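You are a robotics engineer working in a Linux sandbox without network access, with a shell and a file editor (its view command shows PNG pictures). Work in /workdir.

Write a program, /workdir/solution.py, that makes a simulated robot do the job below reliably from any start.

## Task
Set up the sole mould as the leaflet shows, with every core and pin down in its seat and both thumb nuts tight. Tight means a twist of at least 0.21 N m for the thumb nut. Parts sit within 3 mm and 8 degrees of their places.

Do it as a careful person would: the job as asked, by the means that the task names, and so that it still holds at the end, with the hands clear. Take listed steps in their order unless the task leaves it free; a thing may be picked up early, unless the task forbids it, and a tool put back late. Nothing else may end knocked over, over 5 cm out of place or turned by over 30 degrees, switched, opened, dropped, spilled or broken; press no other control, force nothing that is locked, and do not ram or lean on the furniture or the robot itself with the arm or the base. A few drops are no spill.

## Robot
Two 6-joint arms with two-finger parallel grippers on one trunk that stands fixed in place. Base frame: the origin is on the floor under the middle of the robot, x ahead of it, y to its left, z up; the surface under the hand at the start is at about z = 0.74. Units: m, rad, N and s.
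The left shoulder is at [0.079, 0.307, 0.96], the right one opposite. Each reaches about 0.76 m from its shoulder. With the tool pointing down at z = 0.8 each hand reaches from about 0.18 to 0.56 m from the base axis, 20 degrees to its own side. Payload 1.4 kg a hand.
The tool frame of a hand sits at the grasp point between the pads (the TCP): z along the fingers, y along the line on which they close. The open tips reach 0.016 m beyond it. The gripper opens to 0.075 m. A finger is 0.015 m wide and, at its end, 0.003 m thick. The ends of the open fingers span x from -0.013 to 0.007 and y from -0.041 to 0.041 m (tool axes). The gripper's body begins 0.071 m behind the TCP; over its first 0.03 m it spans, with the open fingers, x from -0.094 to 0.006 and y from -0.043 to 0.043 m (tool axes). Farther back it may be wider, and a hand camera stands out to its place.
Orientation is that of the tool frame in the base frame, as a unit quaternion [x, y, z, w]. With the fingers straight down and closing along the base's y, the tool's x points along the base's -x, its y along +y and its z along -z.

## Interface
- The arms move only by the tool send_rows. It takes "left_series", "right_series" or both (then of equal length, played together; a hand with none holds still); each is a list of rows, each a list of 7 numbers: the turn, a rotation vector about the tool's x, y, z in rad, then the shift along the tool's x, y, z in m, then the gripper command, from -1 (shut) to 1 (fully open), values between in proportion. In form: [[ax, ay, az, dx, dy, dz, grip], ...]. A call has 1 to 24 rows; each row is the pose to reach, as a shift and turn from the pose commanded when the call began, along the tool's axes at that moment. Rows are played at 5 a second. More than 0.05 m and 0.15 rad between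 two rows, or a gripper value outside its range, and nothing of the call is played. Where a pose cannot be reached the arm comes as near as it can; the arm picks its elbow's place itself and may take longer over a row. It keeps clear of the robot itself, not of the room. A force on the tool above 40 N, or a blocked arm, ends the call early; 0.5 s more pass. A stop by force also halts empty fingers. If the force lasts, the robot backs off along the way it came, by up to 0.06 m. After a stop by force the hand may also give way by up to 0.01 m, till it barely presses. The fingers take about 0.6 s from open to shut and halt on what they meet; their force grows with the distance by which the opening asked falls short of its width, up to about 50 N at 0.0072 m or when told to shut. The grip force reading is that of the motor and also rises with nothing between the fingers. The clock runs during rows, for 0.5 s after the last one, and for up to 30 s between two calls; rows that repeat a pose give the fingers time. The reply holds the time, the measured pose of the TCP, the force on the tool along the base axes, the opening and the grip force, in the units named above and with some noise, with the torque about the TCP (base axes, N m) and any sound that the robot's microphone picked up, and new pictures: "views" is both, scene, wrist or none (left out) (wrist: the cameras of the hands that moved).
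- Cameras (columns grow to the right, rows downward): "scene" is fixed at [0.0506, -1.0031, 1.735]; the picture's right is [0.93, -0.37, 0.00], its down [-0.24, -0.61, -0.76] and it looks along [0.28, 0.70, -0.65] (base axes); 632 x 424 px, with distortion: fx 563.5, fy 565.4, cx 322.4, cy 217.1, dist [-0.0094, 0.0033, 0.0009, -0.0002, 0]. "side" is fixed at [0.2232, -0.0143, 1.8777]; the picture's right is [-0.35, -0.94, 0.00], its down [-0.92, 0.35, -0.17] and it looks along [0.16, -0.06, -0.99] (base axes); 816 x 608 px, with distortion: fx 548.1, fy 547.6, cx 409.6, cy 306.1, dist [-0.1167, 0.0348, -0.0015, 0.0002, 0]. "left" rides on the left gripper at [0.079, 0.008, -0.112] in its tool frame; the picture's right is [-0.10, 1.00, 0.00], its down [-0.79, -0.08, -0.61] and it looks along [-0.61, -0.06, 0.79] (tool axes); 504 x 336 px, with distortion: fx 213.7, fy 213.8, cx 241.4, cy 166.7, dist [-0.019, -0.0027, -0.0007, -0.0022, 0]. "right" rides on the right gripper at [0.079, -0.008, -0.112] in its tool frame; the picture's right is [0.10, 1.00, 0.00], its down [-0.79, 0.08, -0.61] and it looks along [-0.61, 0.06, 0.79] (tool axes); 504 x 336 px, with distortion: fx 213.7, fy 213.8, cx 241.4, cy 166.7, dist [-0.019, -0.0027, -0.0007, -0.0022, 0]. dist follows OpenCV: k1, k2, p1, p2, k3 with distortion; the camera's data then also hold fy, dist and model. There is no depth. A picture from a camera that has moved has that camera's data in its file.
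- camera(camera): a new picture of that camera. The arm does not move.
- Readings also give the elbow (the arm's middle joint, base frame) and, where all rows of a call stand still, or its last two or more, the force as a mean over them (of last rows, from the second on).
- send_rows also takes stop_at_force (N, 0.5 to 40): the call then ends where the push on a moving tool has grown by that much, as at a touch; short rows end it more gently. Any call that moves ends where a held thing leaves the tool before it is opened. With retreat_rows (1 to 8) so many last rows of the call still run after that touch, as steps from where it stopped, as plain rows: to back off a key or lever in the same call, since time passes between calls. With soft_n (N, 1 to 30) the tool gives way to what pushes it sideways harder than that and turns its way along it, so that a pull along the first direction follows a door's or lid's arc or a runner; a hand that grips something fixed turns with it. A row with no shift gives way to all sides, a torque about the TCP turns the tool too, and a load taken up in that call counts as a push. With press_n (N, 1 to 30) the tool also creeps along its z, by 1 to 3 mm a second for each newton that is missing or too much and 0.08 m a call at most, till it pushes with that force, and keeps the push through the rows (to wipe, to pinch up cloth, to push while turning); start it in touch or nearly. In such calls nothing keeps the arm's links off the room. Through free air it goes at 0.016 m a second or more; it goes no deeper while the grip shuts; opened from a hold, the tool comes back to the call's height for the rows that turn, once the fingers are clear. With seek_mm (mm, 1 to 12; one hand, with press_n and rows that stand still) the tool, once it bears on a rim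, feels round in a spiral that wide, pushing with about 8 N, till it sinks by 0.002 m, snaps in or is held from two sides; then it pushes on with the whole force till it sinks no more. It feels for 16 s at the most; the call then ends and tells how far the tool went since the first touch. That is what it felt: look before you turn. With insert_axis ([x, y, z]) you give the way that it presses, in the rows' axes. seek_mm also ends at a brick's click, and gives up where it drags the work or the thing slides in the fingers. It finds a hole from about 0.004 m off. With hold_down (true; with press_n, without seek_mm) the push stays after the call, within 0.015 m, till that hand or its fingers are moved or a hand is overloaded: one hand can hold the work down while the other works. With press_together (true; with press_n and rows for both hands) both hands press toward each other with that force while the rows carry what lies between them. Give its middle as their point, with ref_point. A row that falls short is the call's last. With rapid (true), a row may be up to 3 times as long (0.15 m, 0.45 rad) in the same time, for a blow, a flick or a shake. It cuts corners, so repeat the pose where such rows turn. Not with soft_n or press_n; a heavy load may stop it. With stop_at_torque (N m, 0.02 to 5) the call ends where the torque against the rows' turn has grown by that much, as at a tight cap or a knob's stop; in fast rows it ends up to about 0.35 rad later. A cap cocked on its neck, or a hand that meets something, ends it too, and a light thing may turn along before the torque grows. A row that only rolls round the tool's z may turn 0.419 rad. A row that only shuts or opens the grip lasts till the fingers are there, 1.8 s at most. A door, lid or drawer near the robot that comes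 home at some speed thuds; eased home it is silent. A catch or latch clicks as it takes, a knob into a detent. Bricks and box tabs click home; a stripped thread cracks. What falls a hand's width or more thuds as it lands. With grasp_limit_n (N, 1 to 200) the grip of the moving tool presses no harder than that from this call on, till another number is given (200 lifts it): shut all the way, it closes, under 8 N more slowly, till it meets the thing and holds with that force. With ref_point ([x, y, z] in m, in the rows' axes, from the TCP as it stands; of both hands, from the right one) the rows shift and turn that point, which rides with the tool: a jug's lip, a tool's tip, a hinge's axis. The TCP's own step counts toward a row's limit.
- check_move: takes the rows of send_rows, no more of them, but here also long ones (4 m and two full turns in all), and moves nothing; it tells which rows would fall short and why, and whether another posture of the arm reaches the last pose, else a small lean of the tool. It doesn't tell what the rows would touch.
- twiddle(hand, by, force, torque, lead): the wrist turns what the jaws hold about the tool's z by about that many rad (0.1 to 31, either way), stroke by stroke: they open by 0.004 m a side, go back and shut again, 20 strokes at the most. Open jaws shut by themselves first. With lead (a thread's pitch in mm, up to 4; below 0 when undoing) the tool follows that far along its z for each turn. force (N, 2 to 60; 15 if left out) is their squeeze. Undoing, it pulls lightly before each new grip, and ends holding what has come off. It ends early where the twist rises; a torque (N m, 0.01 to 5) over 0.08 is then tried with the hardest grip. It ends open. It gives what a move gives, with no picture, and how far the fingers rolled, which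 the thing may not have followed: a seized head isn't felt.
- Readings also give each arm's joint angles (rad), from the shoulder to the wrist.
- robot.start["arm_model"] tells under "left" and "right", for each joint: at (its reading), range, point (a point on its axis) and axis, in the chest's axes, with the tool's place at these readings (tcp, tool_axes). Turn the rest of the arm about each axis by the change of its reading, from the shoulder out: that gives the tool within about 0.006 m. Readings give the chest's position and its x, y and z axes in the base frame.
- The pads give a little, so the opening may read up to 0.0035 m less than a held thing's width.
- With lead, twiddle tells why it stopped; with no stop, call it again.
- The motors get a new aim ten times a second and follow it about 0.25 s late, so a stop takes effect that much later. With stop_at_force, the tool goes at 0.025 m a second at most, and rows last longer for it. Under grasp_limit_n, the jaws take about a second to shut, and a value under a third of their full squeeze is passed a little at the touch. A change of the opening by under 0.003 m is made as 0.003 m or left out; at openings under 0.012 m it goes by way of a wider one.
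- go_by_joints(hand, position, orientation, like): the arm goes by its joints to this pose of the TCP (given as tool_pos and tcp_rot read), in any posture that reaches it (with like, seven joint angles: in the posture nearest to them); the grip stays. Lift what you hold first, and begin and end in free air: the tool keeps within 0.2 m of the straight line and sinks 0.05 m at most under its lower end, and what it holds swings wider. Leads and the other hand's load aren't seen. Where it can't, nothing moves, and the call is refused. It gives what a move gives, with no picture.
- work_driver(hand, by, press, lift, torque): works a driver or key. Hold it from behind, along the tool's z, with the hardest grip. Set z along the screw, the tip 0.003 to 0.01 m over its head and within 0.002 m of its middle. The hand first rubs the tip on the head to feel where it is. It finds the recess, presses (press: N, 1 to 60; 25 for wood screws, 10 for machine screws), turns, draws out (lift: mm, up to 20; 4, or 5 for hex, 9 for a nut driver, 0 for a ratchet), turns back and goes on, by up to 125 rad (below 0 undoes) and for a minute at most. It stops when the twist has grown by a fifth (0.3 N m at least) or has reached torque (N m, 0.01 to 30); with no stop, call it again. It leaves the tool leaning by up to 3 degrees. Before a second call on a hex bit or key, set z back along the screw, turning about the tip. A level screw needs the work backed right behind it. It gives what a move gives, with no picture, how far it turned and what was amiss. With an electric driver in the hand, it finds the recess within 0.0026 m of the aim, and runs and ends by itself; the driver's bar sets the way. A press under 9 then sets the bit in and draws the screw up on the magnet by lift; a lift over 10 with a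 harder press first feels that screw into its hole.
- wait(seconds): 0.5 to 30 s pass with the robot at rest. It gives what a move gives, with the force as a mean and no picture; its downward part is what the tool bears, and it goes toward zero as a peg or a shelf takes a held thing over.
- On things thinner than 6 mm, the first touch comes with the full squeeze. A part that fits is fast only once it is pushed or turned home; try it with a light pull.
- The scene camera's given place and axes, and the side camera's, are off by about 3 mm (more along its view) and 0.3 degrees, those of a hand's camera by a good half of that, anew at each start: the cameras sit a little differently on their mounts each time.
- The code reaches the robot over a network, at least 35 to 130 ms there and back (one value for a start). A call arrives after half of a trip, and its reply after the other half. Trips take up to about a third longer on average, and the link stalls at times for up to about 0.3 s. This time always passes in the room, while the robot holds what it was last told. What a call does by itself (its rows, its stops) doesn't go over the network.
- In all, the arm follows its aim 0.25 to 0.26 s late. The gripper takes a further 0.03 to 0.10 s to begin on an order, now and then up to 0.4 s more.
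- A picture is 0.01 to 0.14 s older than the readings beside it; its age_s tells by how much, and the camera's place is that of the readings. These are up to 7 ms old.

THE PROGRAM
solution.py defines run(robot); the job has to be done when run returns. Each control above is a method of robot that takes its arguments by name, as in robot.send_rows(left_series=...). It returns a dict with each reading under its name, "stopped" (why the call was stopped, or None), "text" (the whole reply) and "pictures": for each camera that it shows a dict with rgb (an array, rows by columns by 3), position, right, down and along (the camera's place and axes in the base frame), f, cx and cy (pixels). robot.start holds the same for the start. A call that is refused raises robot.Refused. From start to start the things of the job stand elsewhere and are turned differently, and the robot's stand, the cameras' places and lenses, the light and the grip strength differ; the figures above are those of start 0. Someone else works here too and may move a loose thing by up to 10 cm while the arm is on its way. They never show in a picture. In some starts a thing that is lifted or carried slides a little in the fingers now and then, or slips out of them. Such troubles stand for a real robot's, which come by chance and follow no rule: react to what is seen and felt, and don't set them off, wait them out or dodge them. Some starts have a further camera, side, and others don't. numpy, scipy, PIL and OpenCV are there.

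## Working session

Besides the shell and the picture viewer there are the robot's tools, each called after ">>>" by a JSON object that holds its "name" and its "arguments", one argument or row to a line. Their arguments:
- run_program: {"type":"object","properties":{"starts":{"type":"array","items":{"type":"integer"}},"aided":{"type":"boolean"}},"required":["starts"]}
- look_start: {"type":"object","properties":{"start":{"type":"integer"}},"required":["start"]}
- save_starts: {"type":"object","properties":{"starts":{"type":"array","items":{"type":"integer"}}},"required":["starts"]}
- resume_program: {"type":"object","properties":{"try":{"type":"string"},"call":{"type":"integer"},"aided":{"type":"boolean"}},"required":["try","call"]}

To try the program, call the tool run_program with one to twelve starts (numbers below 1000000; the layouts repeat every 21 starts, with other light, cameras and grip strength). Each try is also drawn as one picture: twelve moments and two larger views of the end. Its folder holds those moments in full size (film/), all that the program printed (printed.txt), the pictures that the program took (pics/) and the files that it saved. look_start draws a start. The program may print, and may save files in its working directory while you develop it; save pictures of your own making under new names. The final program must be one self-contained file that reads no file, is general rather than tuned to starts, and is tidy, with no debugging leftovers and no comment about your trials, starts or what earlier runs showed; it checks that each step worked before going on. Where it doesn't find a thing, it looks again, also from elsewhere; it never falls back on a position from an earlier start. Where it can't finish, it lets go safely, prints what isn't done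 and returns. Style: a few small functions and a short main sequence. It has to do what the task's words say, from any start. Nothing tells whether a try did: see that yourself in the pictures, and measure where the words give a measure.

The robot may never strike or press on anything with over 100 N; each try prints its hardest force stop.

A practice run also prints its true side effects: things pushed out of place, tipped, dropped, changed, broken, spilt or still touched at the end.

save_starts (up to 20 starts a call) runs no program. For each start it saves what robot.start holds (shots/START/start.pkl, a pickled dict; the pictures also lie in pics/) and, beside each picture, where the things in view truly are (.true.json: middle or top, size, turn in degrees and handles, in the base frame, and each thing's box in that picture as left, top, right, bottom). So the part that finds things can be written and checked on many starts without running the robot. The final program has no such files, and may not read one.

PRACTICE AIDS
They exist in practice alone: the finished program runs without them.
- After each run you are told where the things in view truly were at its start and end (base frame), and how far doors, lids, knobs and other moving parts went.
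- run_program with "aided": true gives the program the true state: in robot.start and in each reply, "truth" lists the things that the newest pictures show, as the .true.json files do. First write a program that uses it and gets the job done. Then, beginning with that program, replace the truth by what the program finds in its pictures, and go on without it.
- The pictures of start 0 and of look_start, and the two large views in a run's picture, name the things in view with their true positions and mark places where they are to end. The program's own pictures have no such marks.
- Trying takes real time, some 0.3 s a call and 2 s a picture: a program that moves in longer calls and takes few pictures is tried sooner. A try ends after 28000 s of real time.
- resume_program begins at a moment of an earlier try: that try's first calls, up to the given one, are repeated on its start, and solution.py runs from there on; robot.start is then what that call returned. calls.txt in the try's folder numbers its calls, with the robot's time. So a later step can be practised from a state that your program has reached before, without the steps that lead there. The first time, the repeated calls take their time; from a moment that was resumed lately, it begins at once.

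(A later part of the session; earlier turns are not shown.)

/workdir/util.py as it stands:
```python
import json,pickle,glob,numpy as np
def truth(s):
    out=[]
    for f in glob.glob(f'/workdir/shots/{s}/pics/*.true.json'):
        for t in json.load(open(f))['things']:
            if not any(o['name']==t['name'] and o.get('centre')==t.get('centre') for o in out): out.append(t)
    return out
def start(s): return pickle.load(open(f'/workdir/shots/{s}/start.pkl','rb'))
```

>>> {"name": "run_program", "arguments": {
  "starts": [110,106,114,115,116,117,118,119,120,121,122,123],
  "aided": true
}}

```text
start 110: the program ran to its end; ended at 1107 s after 710 calls; force stops 1, the hardest at 40 N; side effects: none; picture: runs/026_start110/film.png
truly, at the start (base frame, m): heel core middle [0.369, 0.263, 0.75], turned -112.0 degrees; left toe core middle [0.572, 0.406, 0.749], turned -108.0 degrees; size stamp middle [0.377, -0.418, 0.761], turned -67.0 degrees; strap pin middle [0.418, -0.401, 0.761], turned -67.0 degrees; strap pin middle [0.433, -0.438, 0.761], turned -67.0 degrees; left mould ring middle [0.609, 0.151, 0.749], turned -78.0 degrees; heel core middle [0.406, 0.374, 0.75], turned -95.0 degrees; right toe core middle [0.548, 0.317, 0.749], turned -98.0 degrees; size stamp middle [0.393, -0.454, 0.761], turned -67.0 degrees; strap pin middle [0.455, -0.385, 0.761], turned -67.0 degrees; strap pin middle [0.47, -0.422, 0.761], turned -67.0 degrees; right mould ring middle [0.602, -0.269, 0.749], turned -88.0 degrees; sprue bush middle [0.501, -0.387, 0.76], turned -67.0 degrees; thumb nut middle [0.698, 0.296, 0.747], turned -65.0 degrees; thumb nut middle [0.772, 0.367, 0.747], turned -117.0 degrees; pin rack middle [0.442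, -0.412, 0.75], turned -67.0 degrees
truly, at the end (base frame, m): heel core middle [0.524, 0.019, 0.776], turned -90.0 degrees; left toe core middle [0.632, 0.019, 0.775], turned -90.0 degrees; size stamp middle [0.561, 0.019, 0.773], turned -87.0 degrees; strap pin middle [0.587, 0.039, 0.773], turned -90.0 degrees; strap pin middle [0.587, -0.001, 0.773], turned -90.0 degrees; left mould ring middle [0.577, 0.02, 0.781], turned -90.0 degrees; heel core middle [0.524, -0.119, 0.776], turned -90.0 degrees; right toe core middle [0.633, -0.119, 0.775], turned -90.0 degrees; size stamp middle [0.561, -0.119, 0.773], turned -88.0 degrees; strap pin middle [0.587, -0.099, 0.773], turned -91.0 degrees; strap pin middle [0.587, -0.139, 0.773], turned -90.0 degrees; right mould ring middle [0.578, -0.119, 0.781], turned -90.0 degrees; sprue bush middle [0.555, -0.05, 0.772], turned -91.0 degrees; thumb nut middle [0.477, 0.019, 0.791], turned -118.0 degrees; thumb nut middle [0.477, -0.119, 0.791], turned 179.0 degrees; pin rack middle [0.446, -0.415, 0.75], turned -67.0 degrees
The mould is set up.

start 106: the program ran to its end; ended at 1132 s after 768 calls; force stops 0; side effects: none; picture: runs/026_start106/film.png
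truly, at the start (base frame, m): heel core middle [0.395, 0.269, 0.75], turned -86.0 degrees; left toe core middle [0.56, 0.416, 0.749], turned -86.0 degrees; size stamp middle [0.413, -0.392, 0.761], turned -111.0 degrees; strap pin middle [0.454, -0.408, 0.761], turned -111.0 degrees; strap pin middle [0.44, -0.446, 0.761], turned -111.0 degrees; left mould ring middle [0.504, 0.158, 0.749], turned -101.0 degrees; heel core middle [0.476, 0.367, 0.75], turned -72.0 degrees; right toe core middle [0.566, 0.283, 0.749], turned -116.0 degrees; size stamp middle [0.399, -0.43, 0.761], turned -111.0 degrees; strap pin middle [0.492, -0.423, 0.761], turned -111.0 degrees; strap pin middle [0.477, -0.46, 0.761], turned -111.0 degrees; right mould ring middle [0.573, -0.268, 0.749], turned -104.0 degrees; sprue bush middle [0.523, -0.457, 0.76], turned -111.0 degrees; thumb nut middle [0.637, 0.282, 0.747], turned -100.0 degrees; thumb nut middle [0.79, 0.242, 0.747], turned -88.0 degrees; pin rack middle [0.464, -0.434, 0.75], turned -111.0 degrees
truly, at the end (base frame, m): heel core middle [0.525, 0.019, 0.776], turned -90.0 degrees; left toe core middle [0.632, 0.019, 0.775], turned -90.0 degrees; size stamp middle [0.561, -0.119, 0.773], turned -90.0 degrees; strap pin middle [0.587, -0.001, 0.773], turned -88.0 degrees; strap pin middle [0.587, 0.039, 0.773], turned -91.0 degrees; left mould ring middle [0.578, 0.019, 0.781], turned -90.0 degrees; heel core middle [0.524, -0.119, 0.776], turned -91.0 degrees; right toe core middle [0.632, -0.119, 0.775], turned -90.0 degrees; size stamp middle [0.561, 0.019, 0.773], turned -88.0 degrees; strap pin middle [0.587, -0.139, 0.773], turned -90.0 degrees; strap pin middle [0.587, -0.099, 0.773], turned -91.0 degrees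; right mould ring middle [0.577, -0.118, 0.781], turned -90.0 degrees; sprue bush middle [0.555, -0.05, 0.772], turned -89.0 degrees; thumb nut middle [0.477, 0.019, 0.791], turned -151.0 degrees; thumb nut middle [0.477, -0.119, 0.791], turned -163.0 degrees; pin rack middle [0.465, -0.433, 0.75], turned -112.0 degrees
The mould is set up.

start 114: the program ran to its end; ended at 1008 s after 652 calls; force stops 0; side effects: none; picture: runs/026_start114/film.png
truly, at the start (base frame, m): heel core middle [0.394, 0.195, 0.75], turned -105.0 degrees; left toe core middle [0.564, 0.373, 0.749], turned -85.0 degrees; size stamp middle [0.48, -0.396, 0.761], turned -117.0 degrees; strap pin middle [0.519, -0.416, 0.761], turned -117.0 degrees; strap pin middle [0.501, -0.452, 0.761], turned -117.0 degrees; left mould ring middle [0.587, 0.167, 0.749], turned -80.0 degrees; heel core middle [0.36, 0.267, 0.75], turned -71.0 degrees; right toe core middle [0.577, 0.289, 0.749], turned -100.0 degrees; size stamp middle [0.462, -0.432, 0.761], turned -117.0 degrees; strap pin middle [0.555, -0.434, 0.761], turned -117.0 degrees; strap pin middle [0.537, -0.47, 0.761], turned -117.0 degrees; right mould ring middle [0.524, -0.296, 0.749], turned -94.0 degrees; sprue bush middle [0.584, -0.47, 0.76], turned -117.0 degrees; thumb nut middle [0.752, 0.255, 0.747], turned -67.0 degrees; thumb nut middle [0.703, 0.334, 0.747], turned -122.0 degrees; pin rack middle [0.526, -0.442, 0.75], turned -117.0 degrees
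truly, at the end (base frame, m): heel core middle [0.525, -0.119, 0.776], turned -92.0 degrees; left toe core middle [0.632, 0.019, 0.775], turned -90.0 degrees; size stamp middle [0.561, -0.119, 0.773], turned -89.0 degrees; strap pin middle [0.587, -0.001, 0.773], turned -90.0 degrees; strap pin middle [0.587, 0.039, 0.773], turned -92.0 degrees; left mould ring middle [0.576, 0.02, 0.781], turned -90.0 degrees; heel core middle [0.525, 0.019, 0.776], turned -90.0 degrees; right toe core middle [0.632, -0.119, 0.775], turned -90.0 degrees; size stamp middle [0.561, 0.019, 0.773], turned -91.0 degrees; strap pin middle [0.587, -0.139, 0.773], turned -90.0 degrees; strap pin middle [0.587, -0.099, 0.773], turned -89.0 degrees; right mould ring middle [0.577, -0.118, 0.781], turned -90.0 degrees; sprue bush middle [0.555, -0.05, 0.772], turned -90.0 degrees; thumb nut middle [0.477, -0.119, 0.791], turned -129.0 degrees; thumb nut middle [0.477, 0.019, 0.791], turned -161.0 degrees; pin rack middle [0.526, -0.444, 0.75], turned -116.0 degrees
The mould is set up.

start 115: the program ran to its end; ended at 1174 s after 800 calls; force stops 0; side effects: none; picture: runs/026_start115/film.png
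truly, at the start (base frame, m): heel core middle [0.369, 0.181, 0.75], turned -98.0 degrees; left toe core middle [0.586, 0.389, 0.749], turned -80.0 degrees; size stamp middle [0.362, -0.409, 0.761], turned -86.0 degrees; strap pin middle [0.406, -0.406, 0.761], turned -86.0 degrees; strap pin middle [0.408, -0.446, 0.761], turned -86.0 degrees; left mould ring middle [0.681, 0.158, 0.749], turned -87.0 degrees; heel core middle [0.448, 0.224, 0.75], turned -90.0 degrees; right toe core middle [0.549, 0.281, 0.749], turned -100.0 degrees; size stamp middle [0.364, -0.449, 0.761], turned -86.0 degrees; strap pin middle [0.445, -0.404, 0.761], turned -86.0 degrees; strap pin middle [0.448, -0.443, 0.761], turned -86.0 degrees; right mould ring middle [0.583, -0.303, 0.749], turned -90.0 degrees; sprue bush middle [0.489, -0.421, 0.76], turned -86.0 degrees; thumb nut middle [0.761, 0.258, 0.747], turned -84.0 degrees; thumb nut middle [0.755, 0.37, 0.747], turned -94.0 degrees; pin rack middle [0.425, -0.425, 0.75], turned -86.0 degrees
truly, at the end (base frame, m): heel core middle [0.525, 0.019, 0.776], turned -90.0 degrees; left toe core middle [0.632, 0.019, 0.775], turned -89.0 degrees; size stamp middle [0.561, 0.019, 0.773], turned -92.0 degrees; strap pin middle [0.587, 0.039, 0.773], turned -91.0 degrees; strap pin middle [0.587, -0.001, 0.773], turned -89.0 degrees; left mould ring middle [0.577, 0.02, 0.781], turned -90.0 degrees; heel core middle [0.525, -0.119, 0.776], turned -90.0 degrees; right toe core middle [0.633, -0.119, 0.775], turned -89.0 degrees; size stamp middle [0.561, -0.119, 0.773], turned -88.0 degrees; strap pin middle [0.587, -0.099, 0.773], turned -90.0 degrees; strap pin middle [0.587, -0.139, 0.773], turned -88.0 degrees; right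 mould ring middle [0.578, -0.119, 0.781], turned -90.0 degrees; sprue bush middle [0.555, -0.05, 0.772], turned -89.0 degrees; thumb nut middle [0.477, -0.119, 0.791], turned -148.0 degrees; thumb nut middle [0.477, 0.019, 0.791], turned -148.0 degrees; pin rack middle [0.426, -0.424, 0.75], turned -87.0 degrees
The mould is set up.

start 116: the program ran to its end; ended at 1130 s after 726 calls; force stops 0; side effects: none; picture: runs/026_start116/film.png
truly, at the start (base frame, m): heel core middle [0.497, 0.294, 0.75], turned -102.0 degrees; left toe core middle [0.569, 0.419, 0.749], turned -84.0 degrees; size stamp middle [0.448, -0.415, 0.761], turned -112.0 degrees; strap pin middle [0.489, -0.431, 0.761], turned -112.0 degrees; strap pin middle [0.474, -0.468, 0.761], turned -112.0 degrees; left mould ring middle [0.54, 0.169, 0.749], turned -80.0 degrees; heel core middle [0.357, 0.253, 0.75], turned -52.0 degrees; right toe core middle [0.582, 0.29, 0.749], turned -97.0 degrees; size stamp middle [0.433, -0.452, 0.761], turned -112.0 degrees; strap pin middle [0.526, -0.446, 0.761], turned -112.0 degrees; strap pin middle [0.511, -0.483, 0.761], turned -112.0 degrees; right mould ring middle [0.619, -0.299, 0.749], turned -85.0 degrees; sprue bush middle [0.558, -0.48, 0.76], turned -112.0 degrees; thumb nut middle [0.728, 0.306, 0.747], turned -113.0 degrees; thumb nut middle [0.635, 0.385, 0.747], turned -117.0 degrees; pin rack middle [0.498, -0.456, 0.75], turned -112.0 degrees
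truly, at the end (base frame, m): heel core middle [0.524, -0.119, 0.776], turned -90.0 degrees; left toe core middle [0.632, 0.019, 0.775], turned -90.0 degrees; size stamp middle [0.561, -0.119, 0.773], turned -90.0 degrees; strap pin middle [0.587, -0.001, 0.773], turned -93.0 degrees; strap pin middle [0.587, 0.039, 0.773], turned -90.0 degrees; left mould ring middle [0.577, 0.02, 0.781], turned -90.0 degrees; heel core middle [0.525, 0.019, 0.776], turned -90.0 degrees; right toe core middle [0.632, -0.119, 0.775], turned -90.0 degrees; size stamp middle [0.561, 0.019, 0.773], turned -80.0 degrees; strap pin middle [0.587, -0.139, 0.773], turned -92.0 degrees; strap pin middle [0.587, -0.099, 0.773], turned -92.0 degrees; right mould ring middle [0.577, -0.118, 0.781], turned -90.0 degrees; sprue bush middle [0.555, -0.05, 0.772], turned -91.0 degrees; thumb nut middle [0.477, -0.119, 0.791], turned 176.0 degrees; thumb nut middle [0.477, 0.019, 0.791], turned -178.0 degrees; pin rack middle [0.499, -0.45, 0.75], turned -112.0 degrees
The mould is set up.

start 117: the program ran to its end; ended at 1156 s after 749 calls; force stops 0; side effects: none; picture: runs/026_start117/film.png
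truly, at the start (base frame, m): heel core middle [0.39, 0.225, 0.75], turned -136.0 degrees; left toe core middle [0.58, 0.396, 0.749], turned -53.0 degrees; size stamp middle [0.472, -0.393, 0.761], turned -120.0 degrees; strap pin middle [0.51, -0.416, 0.761], turned -120.0 degrees; strap pin middle [0.49, -0.45, 0.761], turned -120.0 degrees; left mould ring middle [0.567, 0.16, 0.749], turned -84.0 degrees; heel core middle [0.415, 0.384, 0.75], turned -96.0 degrees; right toe core middle [0.553, 0.28, 0.749], turned -82.0 degrees; size stamp middle [0.452, -0.428, 0.761], turned -120.0 degrees; strap pin middle [0.545, -0.436, 0.761], turned -120.0 degrees; strap pin middle [0.525, -0.47, 0.761], turned -120.0 degrees; right mould ring middle [0.592, -0.242, 0.749], turned -99.0 degrees; sprue bush middle [0.571, -0.474, 0.76], turned -120.0 degrees; thumb nut middle [0.684, 0.258, 0.747], turned -91.0 degrees; thumb nut middle [0.654, 0.32, 0.747], turned -52.0 degrees; pin rack middle [0.516, -0.442, 0.75], turned -120.0 degrees
truly, at the end (base frame, m): heel core middle [0.525, 0.019, 0.776], turned -90.0 degrees; left toe core middle [0.632, 0.019, 0.775], turned -89.0 degrees; size stamp middle [0.561, -0.119, 0.773], turned -90.0 degrees; strap pin middle [0.587, -0.001, 0.773], turned -91.0 degrees; strap pin middle [0.587, 0.039, 0.773], turned -90.0 degrees; left mould ring middle [0.577, 0.02, 0.781], turned -90.0 degrees; heel core middle [0.525, -0.119, 0.776], turned -90.0 degrees; right toe core middle [0.632, -0.119, 0.775], turned -90.0 degrees; size stamp middle [0.561, 0.019, 0.773], turned -89.0 degrees; strap pin middle [0.587, -0.139, 0.773], turned -88.0 degrees; strap pin middle [0.587, -0.099, 0.773], turned -91.0 degrees; right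 mould ring middle [0.577, -0.118, 0.781], turned -90.0 degrees; sprue bush middle [0.555, -0.05, 0.772], turned -88.0 degrees; thumb nut middle [0.477, -0.119, 0.791], turned -141.0 degrees; thumb nut middle [0.477, 0.019, 0.791], turned -106.0 degrees; pin rack middle [0.517, -0.441, 0.75], turned -121.0 degrees
The mould is set up.

start 118: the program ran to its end; ended at 1142 s after 815 calls; force stops 0; side effects: none; picture: runs/026_start118/film.png
truly, at the start (base frame, m): heel core middle [0.409, 0.25, 0.75], turned -98.0 degrees; left toe core middle [0.582, 0.392, 0.749], turned -69.0 degrees; size stamp middle [0.448, -0.43, 0.761], turned -68.0 degrees; strap pin middle [0.489, -0.413, 0.761], turned -68.0 degrees; strap pin middle [0.504, -0.45, 0.761], turned -68.0 degrees; left mould ring middle [0.571, 0.166, 0.749], turned -96.0 degrees; heel core middle [0.445, 0.32, 0.75], turned -58.0 degrees; right toe core middle [0.575, 0.29, 0.749], turned -72.0 degrees; size stamp middle [0.463, -0.467, 0.761], turned -68.0 degrees; strap pin middle [0.526, -0.398, 0.761], turned -68.0 degrees; strap pin middle [0.541, -0.435, 0.761], turned -68.0 degrees; right mould ring middle [0.578, -0.279, 0.749], turned -90.0 degrees; sprue bush middle [0.573, -0.401, 0.76], turned -68.0 degrees; thumb nut middle [0.655, 0.266, 0.747], turned -119.0 degrees; thumb nut middle [0.735, 0.316, 0.747], turned -70.0 degrees; pin rack middle [0.513, -0.425, 0.75], turned -68.0 degrees
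truly, at the end (base frame, m): heel core middle [0.525, 0.019, 0.776], turned -91.0 degrees; left toe core middle [0.632, 0.019, 0.775], turned -90.0 degrees; size stamp middle [0.561, 0.019, 0.773], turned -90.0 degrees; strap pin middle [0.587, 0.039, 0.773], turned -93.0 degrees; strap pin middle [0.587, -0.001, 0.773], turned -93.0 degrees; left mould ring middle [0.577, 0.02, 0.781], turned -90.0 degrees; heel core middle [0.525, -0.119, 0.776], turned -90.0 degrees; right toe core middle [0.632, -0.119, 0.775], turned -90.0 degrees; size stamp middle [0.561, -0.119, 0.773], turned -86.0 degrees; strap pin middle [0.587, -0.099, 0.773], turned -91.0 degrees; strap pin middle [0.587, -0.139, 0.773], turned -92.0 degrees; right mould ring middle [0.577, -0.118, 0.781], turned -90.0 degrees; sprue bush middle [0.555, -0.05, 0.772], turned -89.0 degrees; thumb nut middle [0.477, 0.019, 0.791], turned -163.0 degrees; thumb nut middle [0.477, -0.119, 0.791], turned -137.0 degrees; pin rack middle [0.517, -0.426, 0.75], turned -68.0 degrees
The mould is set up.

start 119: the program ran to its end; ended at 1118 s after 726 calls; force stops 0; side effects: none; picture: runs/026_start119/film.png
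truly, at the start (base frame, m): heel core middle [0.464, 0.275, 0.75], turned -86.0 degrees; left toe core middle [0.563, 0.401, 0.749], turned -94.0 degrees; size stamp middle [0.464, -0.416, 0.761], turned -94.0 degrees; strap pin middle [0.508, -0.419, 0.761], turned -94.0 degrees; strap pin middle [0.505, -0.459, 0.761], turned -94.0 degrees; left mould ring middle [0.554, 0.181, 0.749], turned -90.0 degrees; heel core middle [0.467, 0.405, 0.75], turned -77.0 degrees; right toe core middle [0.575, 0.284, 0.749], turned -103.0 degrees; size stamp middle [0.461, -0.456, 0.761], turned -94.0 degrees; strap pin middle [0.548, -0.422, 0.761], turned -94.0 degrees; strap pin middle [0.545, -0.462, 0.761], turned -94.0 degrees; right mould ring middle [0.467, -0.269, 0.749], turned -104.0 degrees; sprue bush middle [0.588, -0.445, 0.76], turned -94.0 degrees; thumb nut middle [0.773, 0.193, 0.747], turned -63.0 degrees; thumb nut middle [0.678, 0.317, 0.747], turned -111.0 degrees; pin rack middle [0.524, -0.44, 0.75], turned -94.0 degrees
truly, at the end (base frame, m): heel core middle [0.524, 0.019, 0.776], turned -89.0 degrees; left toe core middle [0.633, 0.019, 0.775], turned -90.0 degrees; size stamp middle [0.561, -0.119, 0.773], turned -90.0 degrees; strap pin middle [0.587, -0.001, 0.773], turned -91.0 degrees; strap pin middle [0.587, 0.039, 0.773], turned -91.0 degrees; left mould ring middle [0.577, 0.02, 0.781], turned -90.0 degrees; heel core middle [0.525, -0.119, 0.776], turned -91.0 degrees; right toe core middle [0.632, -0.119, 0.775], turned -89.0 degrees; size stamp middle [0.561, 0.019, 0.773], turned -89.0 degrees; strap pin middle [0.587, -0.139, 0.773], turned -88.0 degrees; strap pin middle [0.587, -0.099, 0.773], turned -92.0 degrees; right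 mould ring middle [0.578, -0.118, 0.781], turned -90.0 degrees; sprue bush middle [0.555, -0.05, 0.772], turned -91.0 degrees; thumb nut middle [0.477, -0.119, 0.791], turned -139.0 degrees; thumb nut middle [0.477, 0.019, 0.791], turned -165.0 degrees; pin rack middle [0.525, -0.441, 0.75], turned -93.0 degrees
The mould is set up.

start 120: the program ran to its end; ended at 1157 s after 776 calls; force stops 0; side effects: none; picture: runs/026_start120/film.png
truly, at the start (base frame, m): heel core middle [0.371, 0.172, 0.75], turned -116.0 degrees; left toe core middle [0.563, 0.408, 0.749], turned -68.0 degrees; size stamp middle [0.434, -0.385, 0.761], turned -118.0 degrees; strap pin middle [0.473, -0.406, 0.761], turned -118.0 degrees; strap pin middle [0.454, -0.441, 0.761], turned -118.0 degrees; left mould ring middle [0.546, 0.166, 0.749], turned -97.0 degrees; heel core middle [0.371, 0.265, 0.75], turned -104.0 degrees; right toe core middle [0.56, 0.281, 0.749], turned -107.0 degrees; size stamp middle [0.416, -0.42, 0.761], turned -118.0 degrees; strap pin middle [0.508, -0.425, 0.761], turned -118.0 degrees; strap pin middle [0.49, -0.46, 0.761], turned -118.0 degrees; right mould ring middle [0.501, -0.266, 0.749], turned -102.0 degrees; sprue bush middle [0.536, -0.462, 0.76], turned -118.0 degrees; thumb nut middle [0.714, 0.278, 0.747], turned -123.0 degrees; thumb nut middle [0.745, 0.353, 0.747], turned -63.0 degrees; pin rack middle [0.48, -0.432, 0.75], turned -118.0 degrees
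truly, at the end (base frame, m): heel core middle [0.525, -0.119, 0.776], turned -90.0 degrees; left toe core middle [0.632, 0.019, 0.775], turned -90.0 degrees; size stamp middle [0.561, -0.119, 0.773], turned -88.0 degrees; strap pin middle [0.587, -0.001, 0.773], turned -91.0 degrees; strap pin middle [0.587, 0.039, 0.773], turned -90.0 degrees; left mould ring middle [0.576, 0.02, 0.781], turned -90.0 degrees; heel core middle [0.525, 0.019, 0.776], turned -89.0 degrees; right toe core middle [0.633, -0.119, 0.775], turned -90.0 degrees; size stamp middle [0.561, 0.019, 0.773], turned -87.0 degrees; strap pin middle [0.587, -0.139, 0.773], turned -90.0 degrees; strap pin middle [0.587, -0.099, 0.773], turned -89.0 degrees; right mould ring middle [0.577, -0.118, 0.781], turned -90.0 degrees; sprue bush middle [0.555, -0.05, 0.772], turned -90.0 degrees; thumb nut middle [0.477, 0.019, 0.791], turned -158.0 degrees; thumb nut middle [0.477, -0.119, 0.791], turned -128.0 degrees; pin rack middle [0.481, -0.433, 0.75], turned -117.0 degrees
The mould is set up.

start 121: the program ran to its end; ended at 1275 s after 835 calls; force stops 0; side effects: none; picture: runs/026_start121/film.png
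truly, at the start (base frame, m): heel core middle [0.408, 0.303, 0.75], turned -92.0 degrees; left toe core middle [0.588, 0.384, 0.749], turned -80.0 degrees; size stamp middle [0.412, -0.417, 0.761], turned -73.0 degrees; strap pin middle [0.454, -0.404, 0.761], turned -73.0 degrees; strap pin middle [0.466, -0.443, 0.761], turned -73.0 degrees; left mould ring middle [0.572, 0.161, 0.749], turned -78.0 degrees; heel core middle [0.484, 0.306, 0.75], turned -64.0 degrees; right toe core middle [0.564, 0.287, 0.749], turned -102.0 degrees; size stamp middle [0.423, -0.455, 0.761], turned -73.0 degrees; strap pin middle [0.492, -0.393, 0.761], turned -73.0 degrees; strap pin middle [0.504, -0.431, 0.761], turned -73.0 degrees; right mould ring middle [0.547, -0.27, 0.749], turned -80.0 degrees; sprue bush middle [0.538, -0.399, 0.76], turned -73.0 degrees; thumb nut middle [0.729, 0.248, 0.747], turned -88.0 degrees; thumb nut middle [0.74, 0.32, 0.747], turned -99.0 degrees; pin rack middle [0.477, -0.418, 0.75], turned -73.0 degrees
truly, at the end (base frame, m): heel core middle [0.525, 0.019, 0.776], turned -90.0 degrees; left toe core middle [0.633, 0.019, 0.775], turned -90.0 degrees; size stamp middle [0.561, 0.019, 0.773], turned -89.0 degrees; strap pin middle [0.587, 0.039, 0.773], turned -90.0 degrees; strap pin middle [0.587, -0.001, 0.773], turned -89.0 degrees; left mould ring middle [0.577, 0.02, 0.781], turned -90.0 degrees; heel core middle [0.524, -0.119, 0.776], turned -90.0 degrees; right toe core middle [0.633, -0.119, 0.775], turned -90.0 degrees; size stamp middle [0.561, -0.119, 0.773], turned -90.0 degrees; strap pin middle [0.587, -0.099, 0.773], turned -91.0 degrees; strap pin middle [0.587, -0.139, 0.773], turned -88.0 degrees; right mould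 ring middle [0.577, -0.118, 0.781], turned -90.0 degrees; sprue bush middle [0.555, -0.05, 0.772], turned -92.0 degrees; thumb nut middle [0.477, 0.019, 0.791], turned -135.0 degrees; thumb nut middle [0.477, -0.119, 0.791], turned -174.0 degrees; pin rack middle [0.477, -0.418, 0.75], turned -73.0 degrees
The mould is set up.

start 122: the program ran to its end; ended at 1031 s after 659 calls; force stops 0; side effects: none; picture: runs/026_start122/film.png
truly, at the start (base frame, m): heel core middle [0.42, 0.189, 0.75], turned -136.0 degrees; left toe core middle [0.584, 0.392, 0.749], turned -79.0 degrees; size stamp middle [0.364, -0.416, 0.761], turned -81.0 degrees; strap pin middle [0.408, -0.409, 0.761], turned -81.0 degrees; strap pin middle [0.414, -0.449, 0.761], turned -81.0 degrees; left mould ring middle [0.616, 0.164, 0.749], turned -94.0 degrees; heel core middle [0.376, 0.276, 0.75], turned -100.0 degrees; right toe core middle [0.548, 0.292, 0.749], turned -99.0 degrees; size stamp middle [0.37, -0.456, 0.761], turned -81.0 degrees; strap pin middle [0.447, -0.403, 0.761], turned -81.0 degrees; strap pin middle [0.453, -0.442, 0.761], turned -81.0 degrees; right mould ring middle [0.587, -0.252, 0.749], turned -88.0 degrees; sprue bush middle [0.492, -0.416, 0.76], turned -81.0 degrees; thumb nut middle [0.615, 0.278, 0.747], turned -108.0 degrees; thumb nut middle [0.694, 0.265, 0.747], turned -108.0 degrees; pin rack middle [0.429, -0.426, 0.75], turned -81.0 degrees
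truly, at the end (base frame, m): heel core middle [0.525, -0.118, 0.776], turned -90.0 degrees; left toe core middle [0.632, 0.019, 0.775], turned -90.0 degrees; size stamp middle [0.561, 0.019, 0.773], turned -89.0 degrees; strap pin middle [0.587, 0.039, 0.773], turned -91.0 degrees; strap pin middle [0.587, -0.001, 0.773], turned -89.0 degrees; left mould ring middle [0.577, 0.02, 0.781], turned -90.0 degrees; heel core middle [0.525, 0.019, 0.776], turned -90.0 degrees; right toe core middle [0.632, -0.119, 0.775], turned -89.0 degrees; size stamp middle [0.561, -0.119, 0.773], turned -90.0 degrees; strap pin middle [0.587, -0.099, 0.773], turned -91.0 degrees; strap pin middle [0.587, -0.139, 0.773], turned -90.0 degrees; right mould ring middle [0.577, -0.119, 0.781], turned -90.0 degrees; sprue bush middle [0.555, -0.05, 0.772], turned -89.0 degrees; thumb nut middle [0.477, 0.019, 0.791], turned -150.0 degrees; thumb nut middle [0.477, -0.119, 0.791], turned -166.0 degrees; pin rack middle [0.429, -0.427, 0.75], turned -81.0 degrees
The mould is set up.

start 123: the program ran to its end; ended at 1483 s after 854 calls; force stops 0; side effects: none; picture: runs/026_start123/film.png
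truly, at the start (base frame, m): heel core middle [0.359, 0.178, 0.75], turned -124.0 degrees; left toe core middle [0.557, 0.376, 0.749], turned -81.0 degrees; size stamp middle [0.42, -0.386, 0.761], turned -105.0 degrees; strap pin middle [0.463, -0.397, 0.761], turned -105.0 degrees; strap pin middle [0.453, -0.436, 0.761], turned -105.0 degrees; left mould ring middle [0.594, 0.176, 0.749], turned -89.0 degrees; heel core middle [0.395, 0.271, 0.75], turned -70.0 degrees; right toe core middle [0.555, 0.284, 0.749], turned -103.0 degrees; size stamp middle [0.41, -0.425, 0.761], turned -105.0 degrees; strap pin middle [0.501, -0.407, 0.761], turned -105.0 degrees; strap pin middle [0.491, -0.446, 0.761], turned -105.0 degrees; right mould ring middle [0.598, -0.268, 0.749], turned -94.0 degrees; sprue bush middle [0.537, -0.437, 0.76], turned -105.0 degrees; thumb nut middle [0.7, 0.278, 0.747], turned -60.0 degrees; thumb nut middle [0.641, 0.306, 0.747], turned -73.0 degrees; pin rack middle [0.475, -0.421, 0.75], turned -105.0 degrees
truly, at the end (base frame, m): heel core middle [0.524, 0.019, 0.776], turned -90.0 degrees; left toe core middle [0.632, 0.019, 0.776], turned -89.0 degrees; size stamp middle [0.561, -0.119, 0.773], turned -92.0 degrees; strap pin middle [0.587, -0.001, 0.773], turned -89.0 degrees; strap pin middle [0.587, 0.039, 0.773], turned -91.0 degrees; left mould ring middle [0.577, 0.02, 0.781], turned -90.0 degrees; heel core middle [0.525, -0.119, 0.776], turned -90.0 degrees; right toe core middle [0.632, -0.119, 0.775], turned -89.0 degrees; size stamp middle [0.561, 0.019, 0.773], turned -89.0 degrees; strap pin middle [0.587, -0.139, 0.773], turned -89.0 degrees; strap pin middle [0.587, -0.099, 0.773], turned -89.0 degrees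; right mould ring middle [0.577, -0.118, 0.781], turned -90.0 degrees; sprue bush middle [0.555, -0.05, 0.772], turned -91.0 degrees; thumb nut middle [0.477, -0.119, 0.791], turned -132.0 degrees; thumb nut middle [0.477, 0.019, 0.791], turned -117.0 degrees; pin rack middle [0.477, -0.419, 0.75], turned -105.0 degrees
The mould is set up.
```

```bash
cd /workdir; cat ed.py; cat dev.py | head -150
```

```text
def sub(f,a,b,n=1):
    p=f'/workdir/src/{f}.py';s=open(p).read()
    assert s.count(a)>=1,(f,a)
    assert n==0 or s.count(a)==n,(f,a,s.count(a))
    open(p,'w').write(s.replace(a,b))
def fn(f,name,new):
    """replaces a function or method"""
    import ast
    p=f'/workdir/src/{f}.py';s=open(p).read();L=s.split('\n')
    N=[n for n in ast.walk(ast.parse(s)) if isinstance(n,(ast.FunctionDef,ast.ClassDef)) and n.name==name]
    assert len(N)==1,(name,len(N));n=N[0]
    a=min([n.lineno]+[d.lineno for d in n.decorator_list])-1;b=n.end_lineno
    if not new:
        while L[a-1]=='': a-=1
    open(p,'w').write('\n'.join(L[:a]+(new.strip('\n').split('\n') if new else [])+L[b:]))
import sys,os,glob,json,pickle,time
sys.path.insert(0,'/workdir')
from util import *
for _f in ('kin','log','shapes','vision','world','arm','plan','job'):
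    if os.path.exists(f'/workdir/src/{_f}.py'): exec(compile(open(f'/workdir/src/{_f}.py').read(),f'src/{_f}.py','exec'))
np.set_printoptions(suppress=True,linewidth=200,precision=4)
def raw(v): return np.clip(v.rgb,0,255).astype(np.uint8)
def ortho(v,T,xr,yr,res):
    xs=np.arange(xr[0],xr[1],res);ys=np.arange(yr[1],yr[0],-res)
    X,Y=np.meshgrid(xs,ys)
    uv=v.project(apply(T,np.stack([X,Y,0*X],-1))).astype(np.float32)
    return cv2.remap(raw(v),uv[...,0],uv[...,1],cv2.INTER_CUBIC)
def save(name,im,k=1):
    if k!=1: im=cv2.resize(im,None,fx=k,fy=k,interpolation=cv2.INTER_CUBIC if k>1 else cv2.INTER_AREA)
    cv2.imwrite(f'/workdir/v/{name}.png',im[...,::-1] if im.ndim==3 else im)
def grid(ims,n):
    ims=list(ims)
    while len(ims)%n: ims.append(np.zeros_like(ims[0]))
    return np.vstack([np.hstack(ims[i:i+n]) for i in range(0,len(ims),n)])
def load(run):
    f=open(sorted(glob.glob(f'/workdir/runs/{run}/log.pkl')+glob.glob(f'/workdir/runs/{run}*/log.pkl'),key=len)[0],'rb');L=[]
    while True:
        try: L.append(pickle.load(f))
        except Exception: return L
gam=lambda im,g=0.6:(255*(im/255.)**g).astype(np.uint8)
def draw(v,E,k=3,g=0.7,col=(255,0,0),im=None):
    if im is None: im=cv2.resize(gam(raw(v),g),None,fx=k,fy=k,interpolation=cv2.INTER_CUBIC)
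    at=v.project(E[:,:3]);at=at[lookup(v.blocked,at)==0]
    for u in np.rint((at+0.5)*k-0.5).astype(int):
        if 0<=u[0]<im.shape[1] and 0<=u[1]<im.shape[0]: im[u[1]:u[1]+1+(k>3),u[0]:u[0]+1+(k>3)]=col
    return im
class Fake:
    def __init__(s,st): s.start=st
def true_world(s):
    w=World(Fake(start(s)));w.put(w.plate,flat(0.579,-0.05,TABLE,-np.pi/2));tr=truth(s)
    key=lambda n:'heel' if 'heel' in n else 'nut' if 'nut' in n else n.replace('mould ','')
    for t in w.things[1:]:
        if t.parent is None:
            for o in tr:
                if key(o['name'])==key(t.name): w.put(t,flat(*o['centre'][:2],TABLE,o['yaw']*DEG));tr.remove(o);break
    return w
def lean_of(H): return np.arctan2(-H[2,0],-H[2,2])/DEG
def fmt(x,k=1000,d=1): return '['+' '.join(f'{v*k:.{d}f}' for v in x)+']'
def xyz(T): return fmt(T[:3,3])+f' yaw {np.arctan2(T[1,0],T[0,0])/DEG:.0f} tilt {np.arccos(np.clip(T[2,2],-1,1))/DEG:.1f}'
def story(run,a=0,b=10**9,kinds=None,L=None):
    for n,g,r,c in L or load(run):
        if not a<=c<=b: continue
        if r and r.get('stopped'): print(c,'STOPPED',r['stopped'])
        if r and n!='start':
            for k in r:
                if 'sound' in k or 'heard' in k: print(c,k,r[k])
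        if kinds and n not in kinds.split(): continue
        if n=='learn': print(c,n,g['thing'],f"sur {g['surprise']:.0f} sh {g['share']:.2f} len {g['length']:.0f}",fmt(g['motion']))
        elif n=='state': print(c,n,g['hand'][0],fmt(g['tool'][:3,3]),'q',fmt(g['q'],1000,0),'lag',fmt(g['aim']-g['rest'],1000,0),f"{g['opening']*1000:.1f}")
        elif n=='plan': print(c,n,g['thing'],g['hand'],f"lean {lean_of(g['hold']):.0f} head {g['grip'][2]/DEG:.0f} cost {g['cost']:.1f}",g['final'])
        elif n=='look': print(c,n,g['hand'],g['seen'])
        elif r is None and n!='send':
            print(c,n,*[f'{k}='+(xyz(v) if getattr(v,'shape',0)==(4,4) else fmt(v) if isinstance(v,np.ndarray) else f'{v:.3g}' if isinstance(v,float) else str(v)) for k,v in g.items() if k not in('weighted','q','hand','held')])
KINDS={t.name:t.kind for t in list_seats(None,None)};KINDS.update({'plate':PLATE,'pin rack':RACK})
def looks(run,L=None):
    out={};pic=None
    for n,g,r,c in L or load(run):
        if n=='camera': pic=r['pictures'][g['camera']];tr=r.get('truth')
        if n=='look': out[c]=dict(g,pic=pic,truth=tr,c=c)
    return out
def view_of(g):
    v=View(g['pic']);v.T=g['cam'];v.blocked=hand_mask(v,g['tool'],g['opening']);return v
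def overlay(g,k=2,crop=None,lines=True,gm=0.7):
    v=view_of(g);im=cv2.resize(gam(g['pic']['rgb'],gm),None,fx=k,fy=k,interpolation=cv2.INTER_CUBIC)
    if lines:
        for n,T in g['things'].items(): draw(v,v.edges(KINDS[n].layers,T),k,im=im,col=(0,255,255) if n==g['held'] else (255,0,0))
    if crop: im=np.ascontiguousarray(im[crop[1]*k:crop[3]*k,crop[0]*k:crop[2]*k])
    cv2.putText(im,str(g['c']),(3,16),0,0.6,(255,255,0),2);return im
KEY=lambda n:next(k for k in ['heel','left toe','right toe','stamp','strap','bush','left ring','right ring','nut','rack','plate',''] if k in n.replace('mould ',''))
MID={'heel':(0,-0.0005,.0105),'left toe':(0,0,.0095),'right toe':(0,0,.0095),'stamp':(0,0,.0145),'strap':(0,0,.015),'bush':(0,0,.014),'left ring':(0,-0.0018,.009),'right ring':(0,-0.0018,.009),'nut':(0,0,.0075),'rack':(0,0,0.01)}
def true_of(g,name,T=None):
    T=g['things'][name] if T is None else T;p=apply(flat(0.579,-0.05,TABLE,-np.pi/2)@inv(g['things']['plate'])@T,MID[KEY(name)]);C=[o for o in g['truth'] or [] if KEY(o['name'])==KEY(name) and 'centre' in o]
    if C:
        o=min(C,key=lambda o:np.linalg.norm(o['centre']-p));return o,np.array(o['centre'])-p
    return None,None
def heldstory(run,L=None,a=0,b=10**9):
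    last=None;LK=looks(run,L)
    for c,g in LK.items():
        if g['held'] and a<=c<=b:
            o,d=true_of(g,g['held']);T=g['things'][g['held']]
            if g['held']!=last: print();print(g['held'],end=': ');prev=None
            last=g['held']
            if o is None: print(c,'none',end=' | ');continue
            cur=np.r_[d*1000,(o['tilt']-np.arccos(min(1,T[2,2]))/DEG)/1.5]
            if prev is None or np.abs(cur-prev).max()>1.3: print(c,fmt(d),f"t{o['tilt']:.0f}/{np.arccos(min(1,T[2,2]))/DEG:.0f}",end=' | ');prev=cur
    print()
def slides(run,L=None,thr=1.5):
    """true in-hand change from the first picture after the grasp"""
    L=L or load(run);LK=looks(run,L);took=[(c,g) for n,g,r,c in L if n=='took']
    for c0,t in took:
        out=[];prev=None
        for c,g in LK.items():
            if c<c0: continue
            if c>c0 and g['held']!=t['thing']: break
            if g['q'][2]<-0.98: continue
            T=g['tool']@t['local'];o,d=true_of(g,t['thing'],T)
            if o is None or np.linalg.norm(d)>0.03: continue
            dy=(o['yaw']-yaw_of(T)/DEG+180)%360-180
            cur=np.r_[d*1000,(o['tilt']-np.arccos(min(1,T[2,2]))/DEG)/1.5]
            if prev is None or np.abs(cur-prev).max()>thr: out.append(f"{c} z{T[2,3]*1000:.0f} {fmt(d,1000,0)} t{o['tilt']:.0f}/{np.arccos(min(1,T[2,2]))/DEG:.0f}");prev=cur
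        print(KEY(t['thing']),' | '.join(out[:6]))
def troubles(pat,extra='slid'):
    for d in sorted(glob.glob(f'/workdir/runs/{pat}_start*'),key=lambda d:int(d.split('start')[-1].split('_')[0])):
        L=load(d.split('/')[-1]);out=[];last=None
        for n,g,r,c in L:
            t=None
            if r and n!='start' and r.get('heard'): t=f"<{r['heard']}>"
            if n=='trouble': t=f"{KEY(g['thing'])}: {g['text'].split('): ')[-1][:28]}"
            if n=='slid' and 'slid' in extra: t=f"SLID {KEY(g['thing'])} {g['near']:.2f}>{g['far']:.2f} {fmt(g['by'],1000,0)}"
            if t: out.append(f'{c}' if t==last else f'| {c} {t}');last=t
        print(d.split('/')[-1],*out)
def runs_of(pat): return [d.split('/')[-1] for d in sorted(glob.glob(f'/workdir/runs/{pat}_start*'),key=lambda d:int(d.split('start')[-1].split('_')[0]))]
def entries(pat):
    """per part: pushes of each entry"""
    for run in runs_of(pat):
        out='';n_trim=0
        for n,g,r,c in load(run):
            if n=='took': out+=' '+KEY(g['thing']).split()[-1][:2]+':';n_trim=0
            if n=='trim': n_trim+=1
            if n=='lowered': out+=f'({n_trim})';n_trim=0
            if n=='pushed': out+='p'
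        print(run,out,c)
def recov(pat,only=None,w=1500):
    for run in runs_of(pat) or [pat]:
        L=load(run);out='';tr=None;last=None;things=None
        for n,g,r,c in L:
            if n=='camera' and g['camera'] in SIDE: tr=r.get('truth')
            if n=='look': things=g['things']
            t=None
            if n=='trouble': t=g['text'].split('): ')[-1].replace('it is ','').replace('the hand ','')[:16];t=('\n  '+KEY(g['thing'])+' ' if t=='dropped' else '')+t
            if n=='found':
                o,d=true_of(dict(things=things,truth=tr),g['thing'],g['T']) if tr else (None,None)
                t=f"FOUND {g['spot'] or ''} t{np.arccos(np.clip(g['T'][2,2],-1,1))/DEG:.0f}"+(f"/{o['tilt']} {fmt(d,1000,0)}" if o else '')
            if n=='plan': t=f"plan {g['hand'][0]}{np.arctan2(-g['hold'][2,0],-g['hold'][2,2])/DEG:.0f}{'F' if g['final'] else ''}"
            if n in('took','lowered','drag'): t=n[:3]
            if t and t!=last: out+=f'|{c} {t}'
            last=t or last
        if only is None: print(run,out[:w]);continue
        for l in out.split('\n'):
            if any(k in l[:14] for k in only.split()): print(run[-7:],l[:w])
def crop(g,name,w=50,T=None,size=300,lines=False,gm=0.8):
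    v=view_of(g);T=g['things'][name] if T is None else T;u=v.project(apply(T,UP*0.015)).astype(int);k=size//(2*w)
    im=cv2.resize(gam(g['pic']['rgb'],gm),None,fx=k,fy=k,interpolation=cv2.INTER_CUBIC)
    if lines: draw(v,v.edges(KINDS[name].layers,T),k,im=im)
    u=np.clip(u,0,[503,335])*k;im=cv2.copyMakeBorder(im,w*k,w*k,w*k,w*k,0)[u[1]:u[1]+2*w*k,u[0]:u[0]+2*w*k]
```

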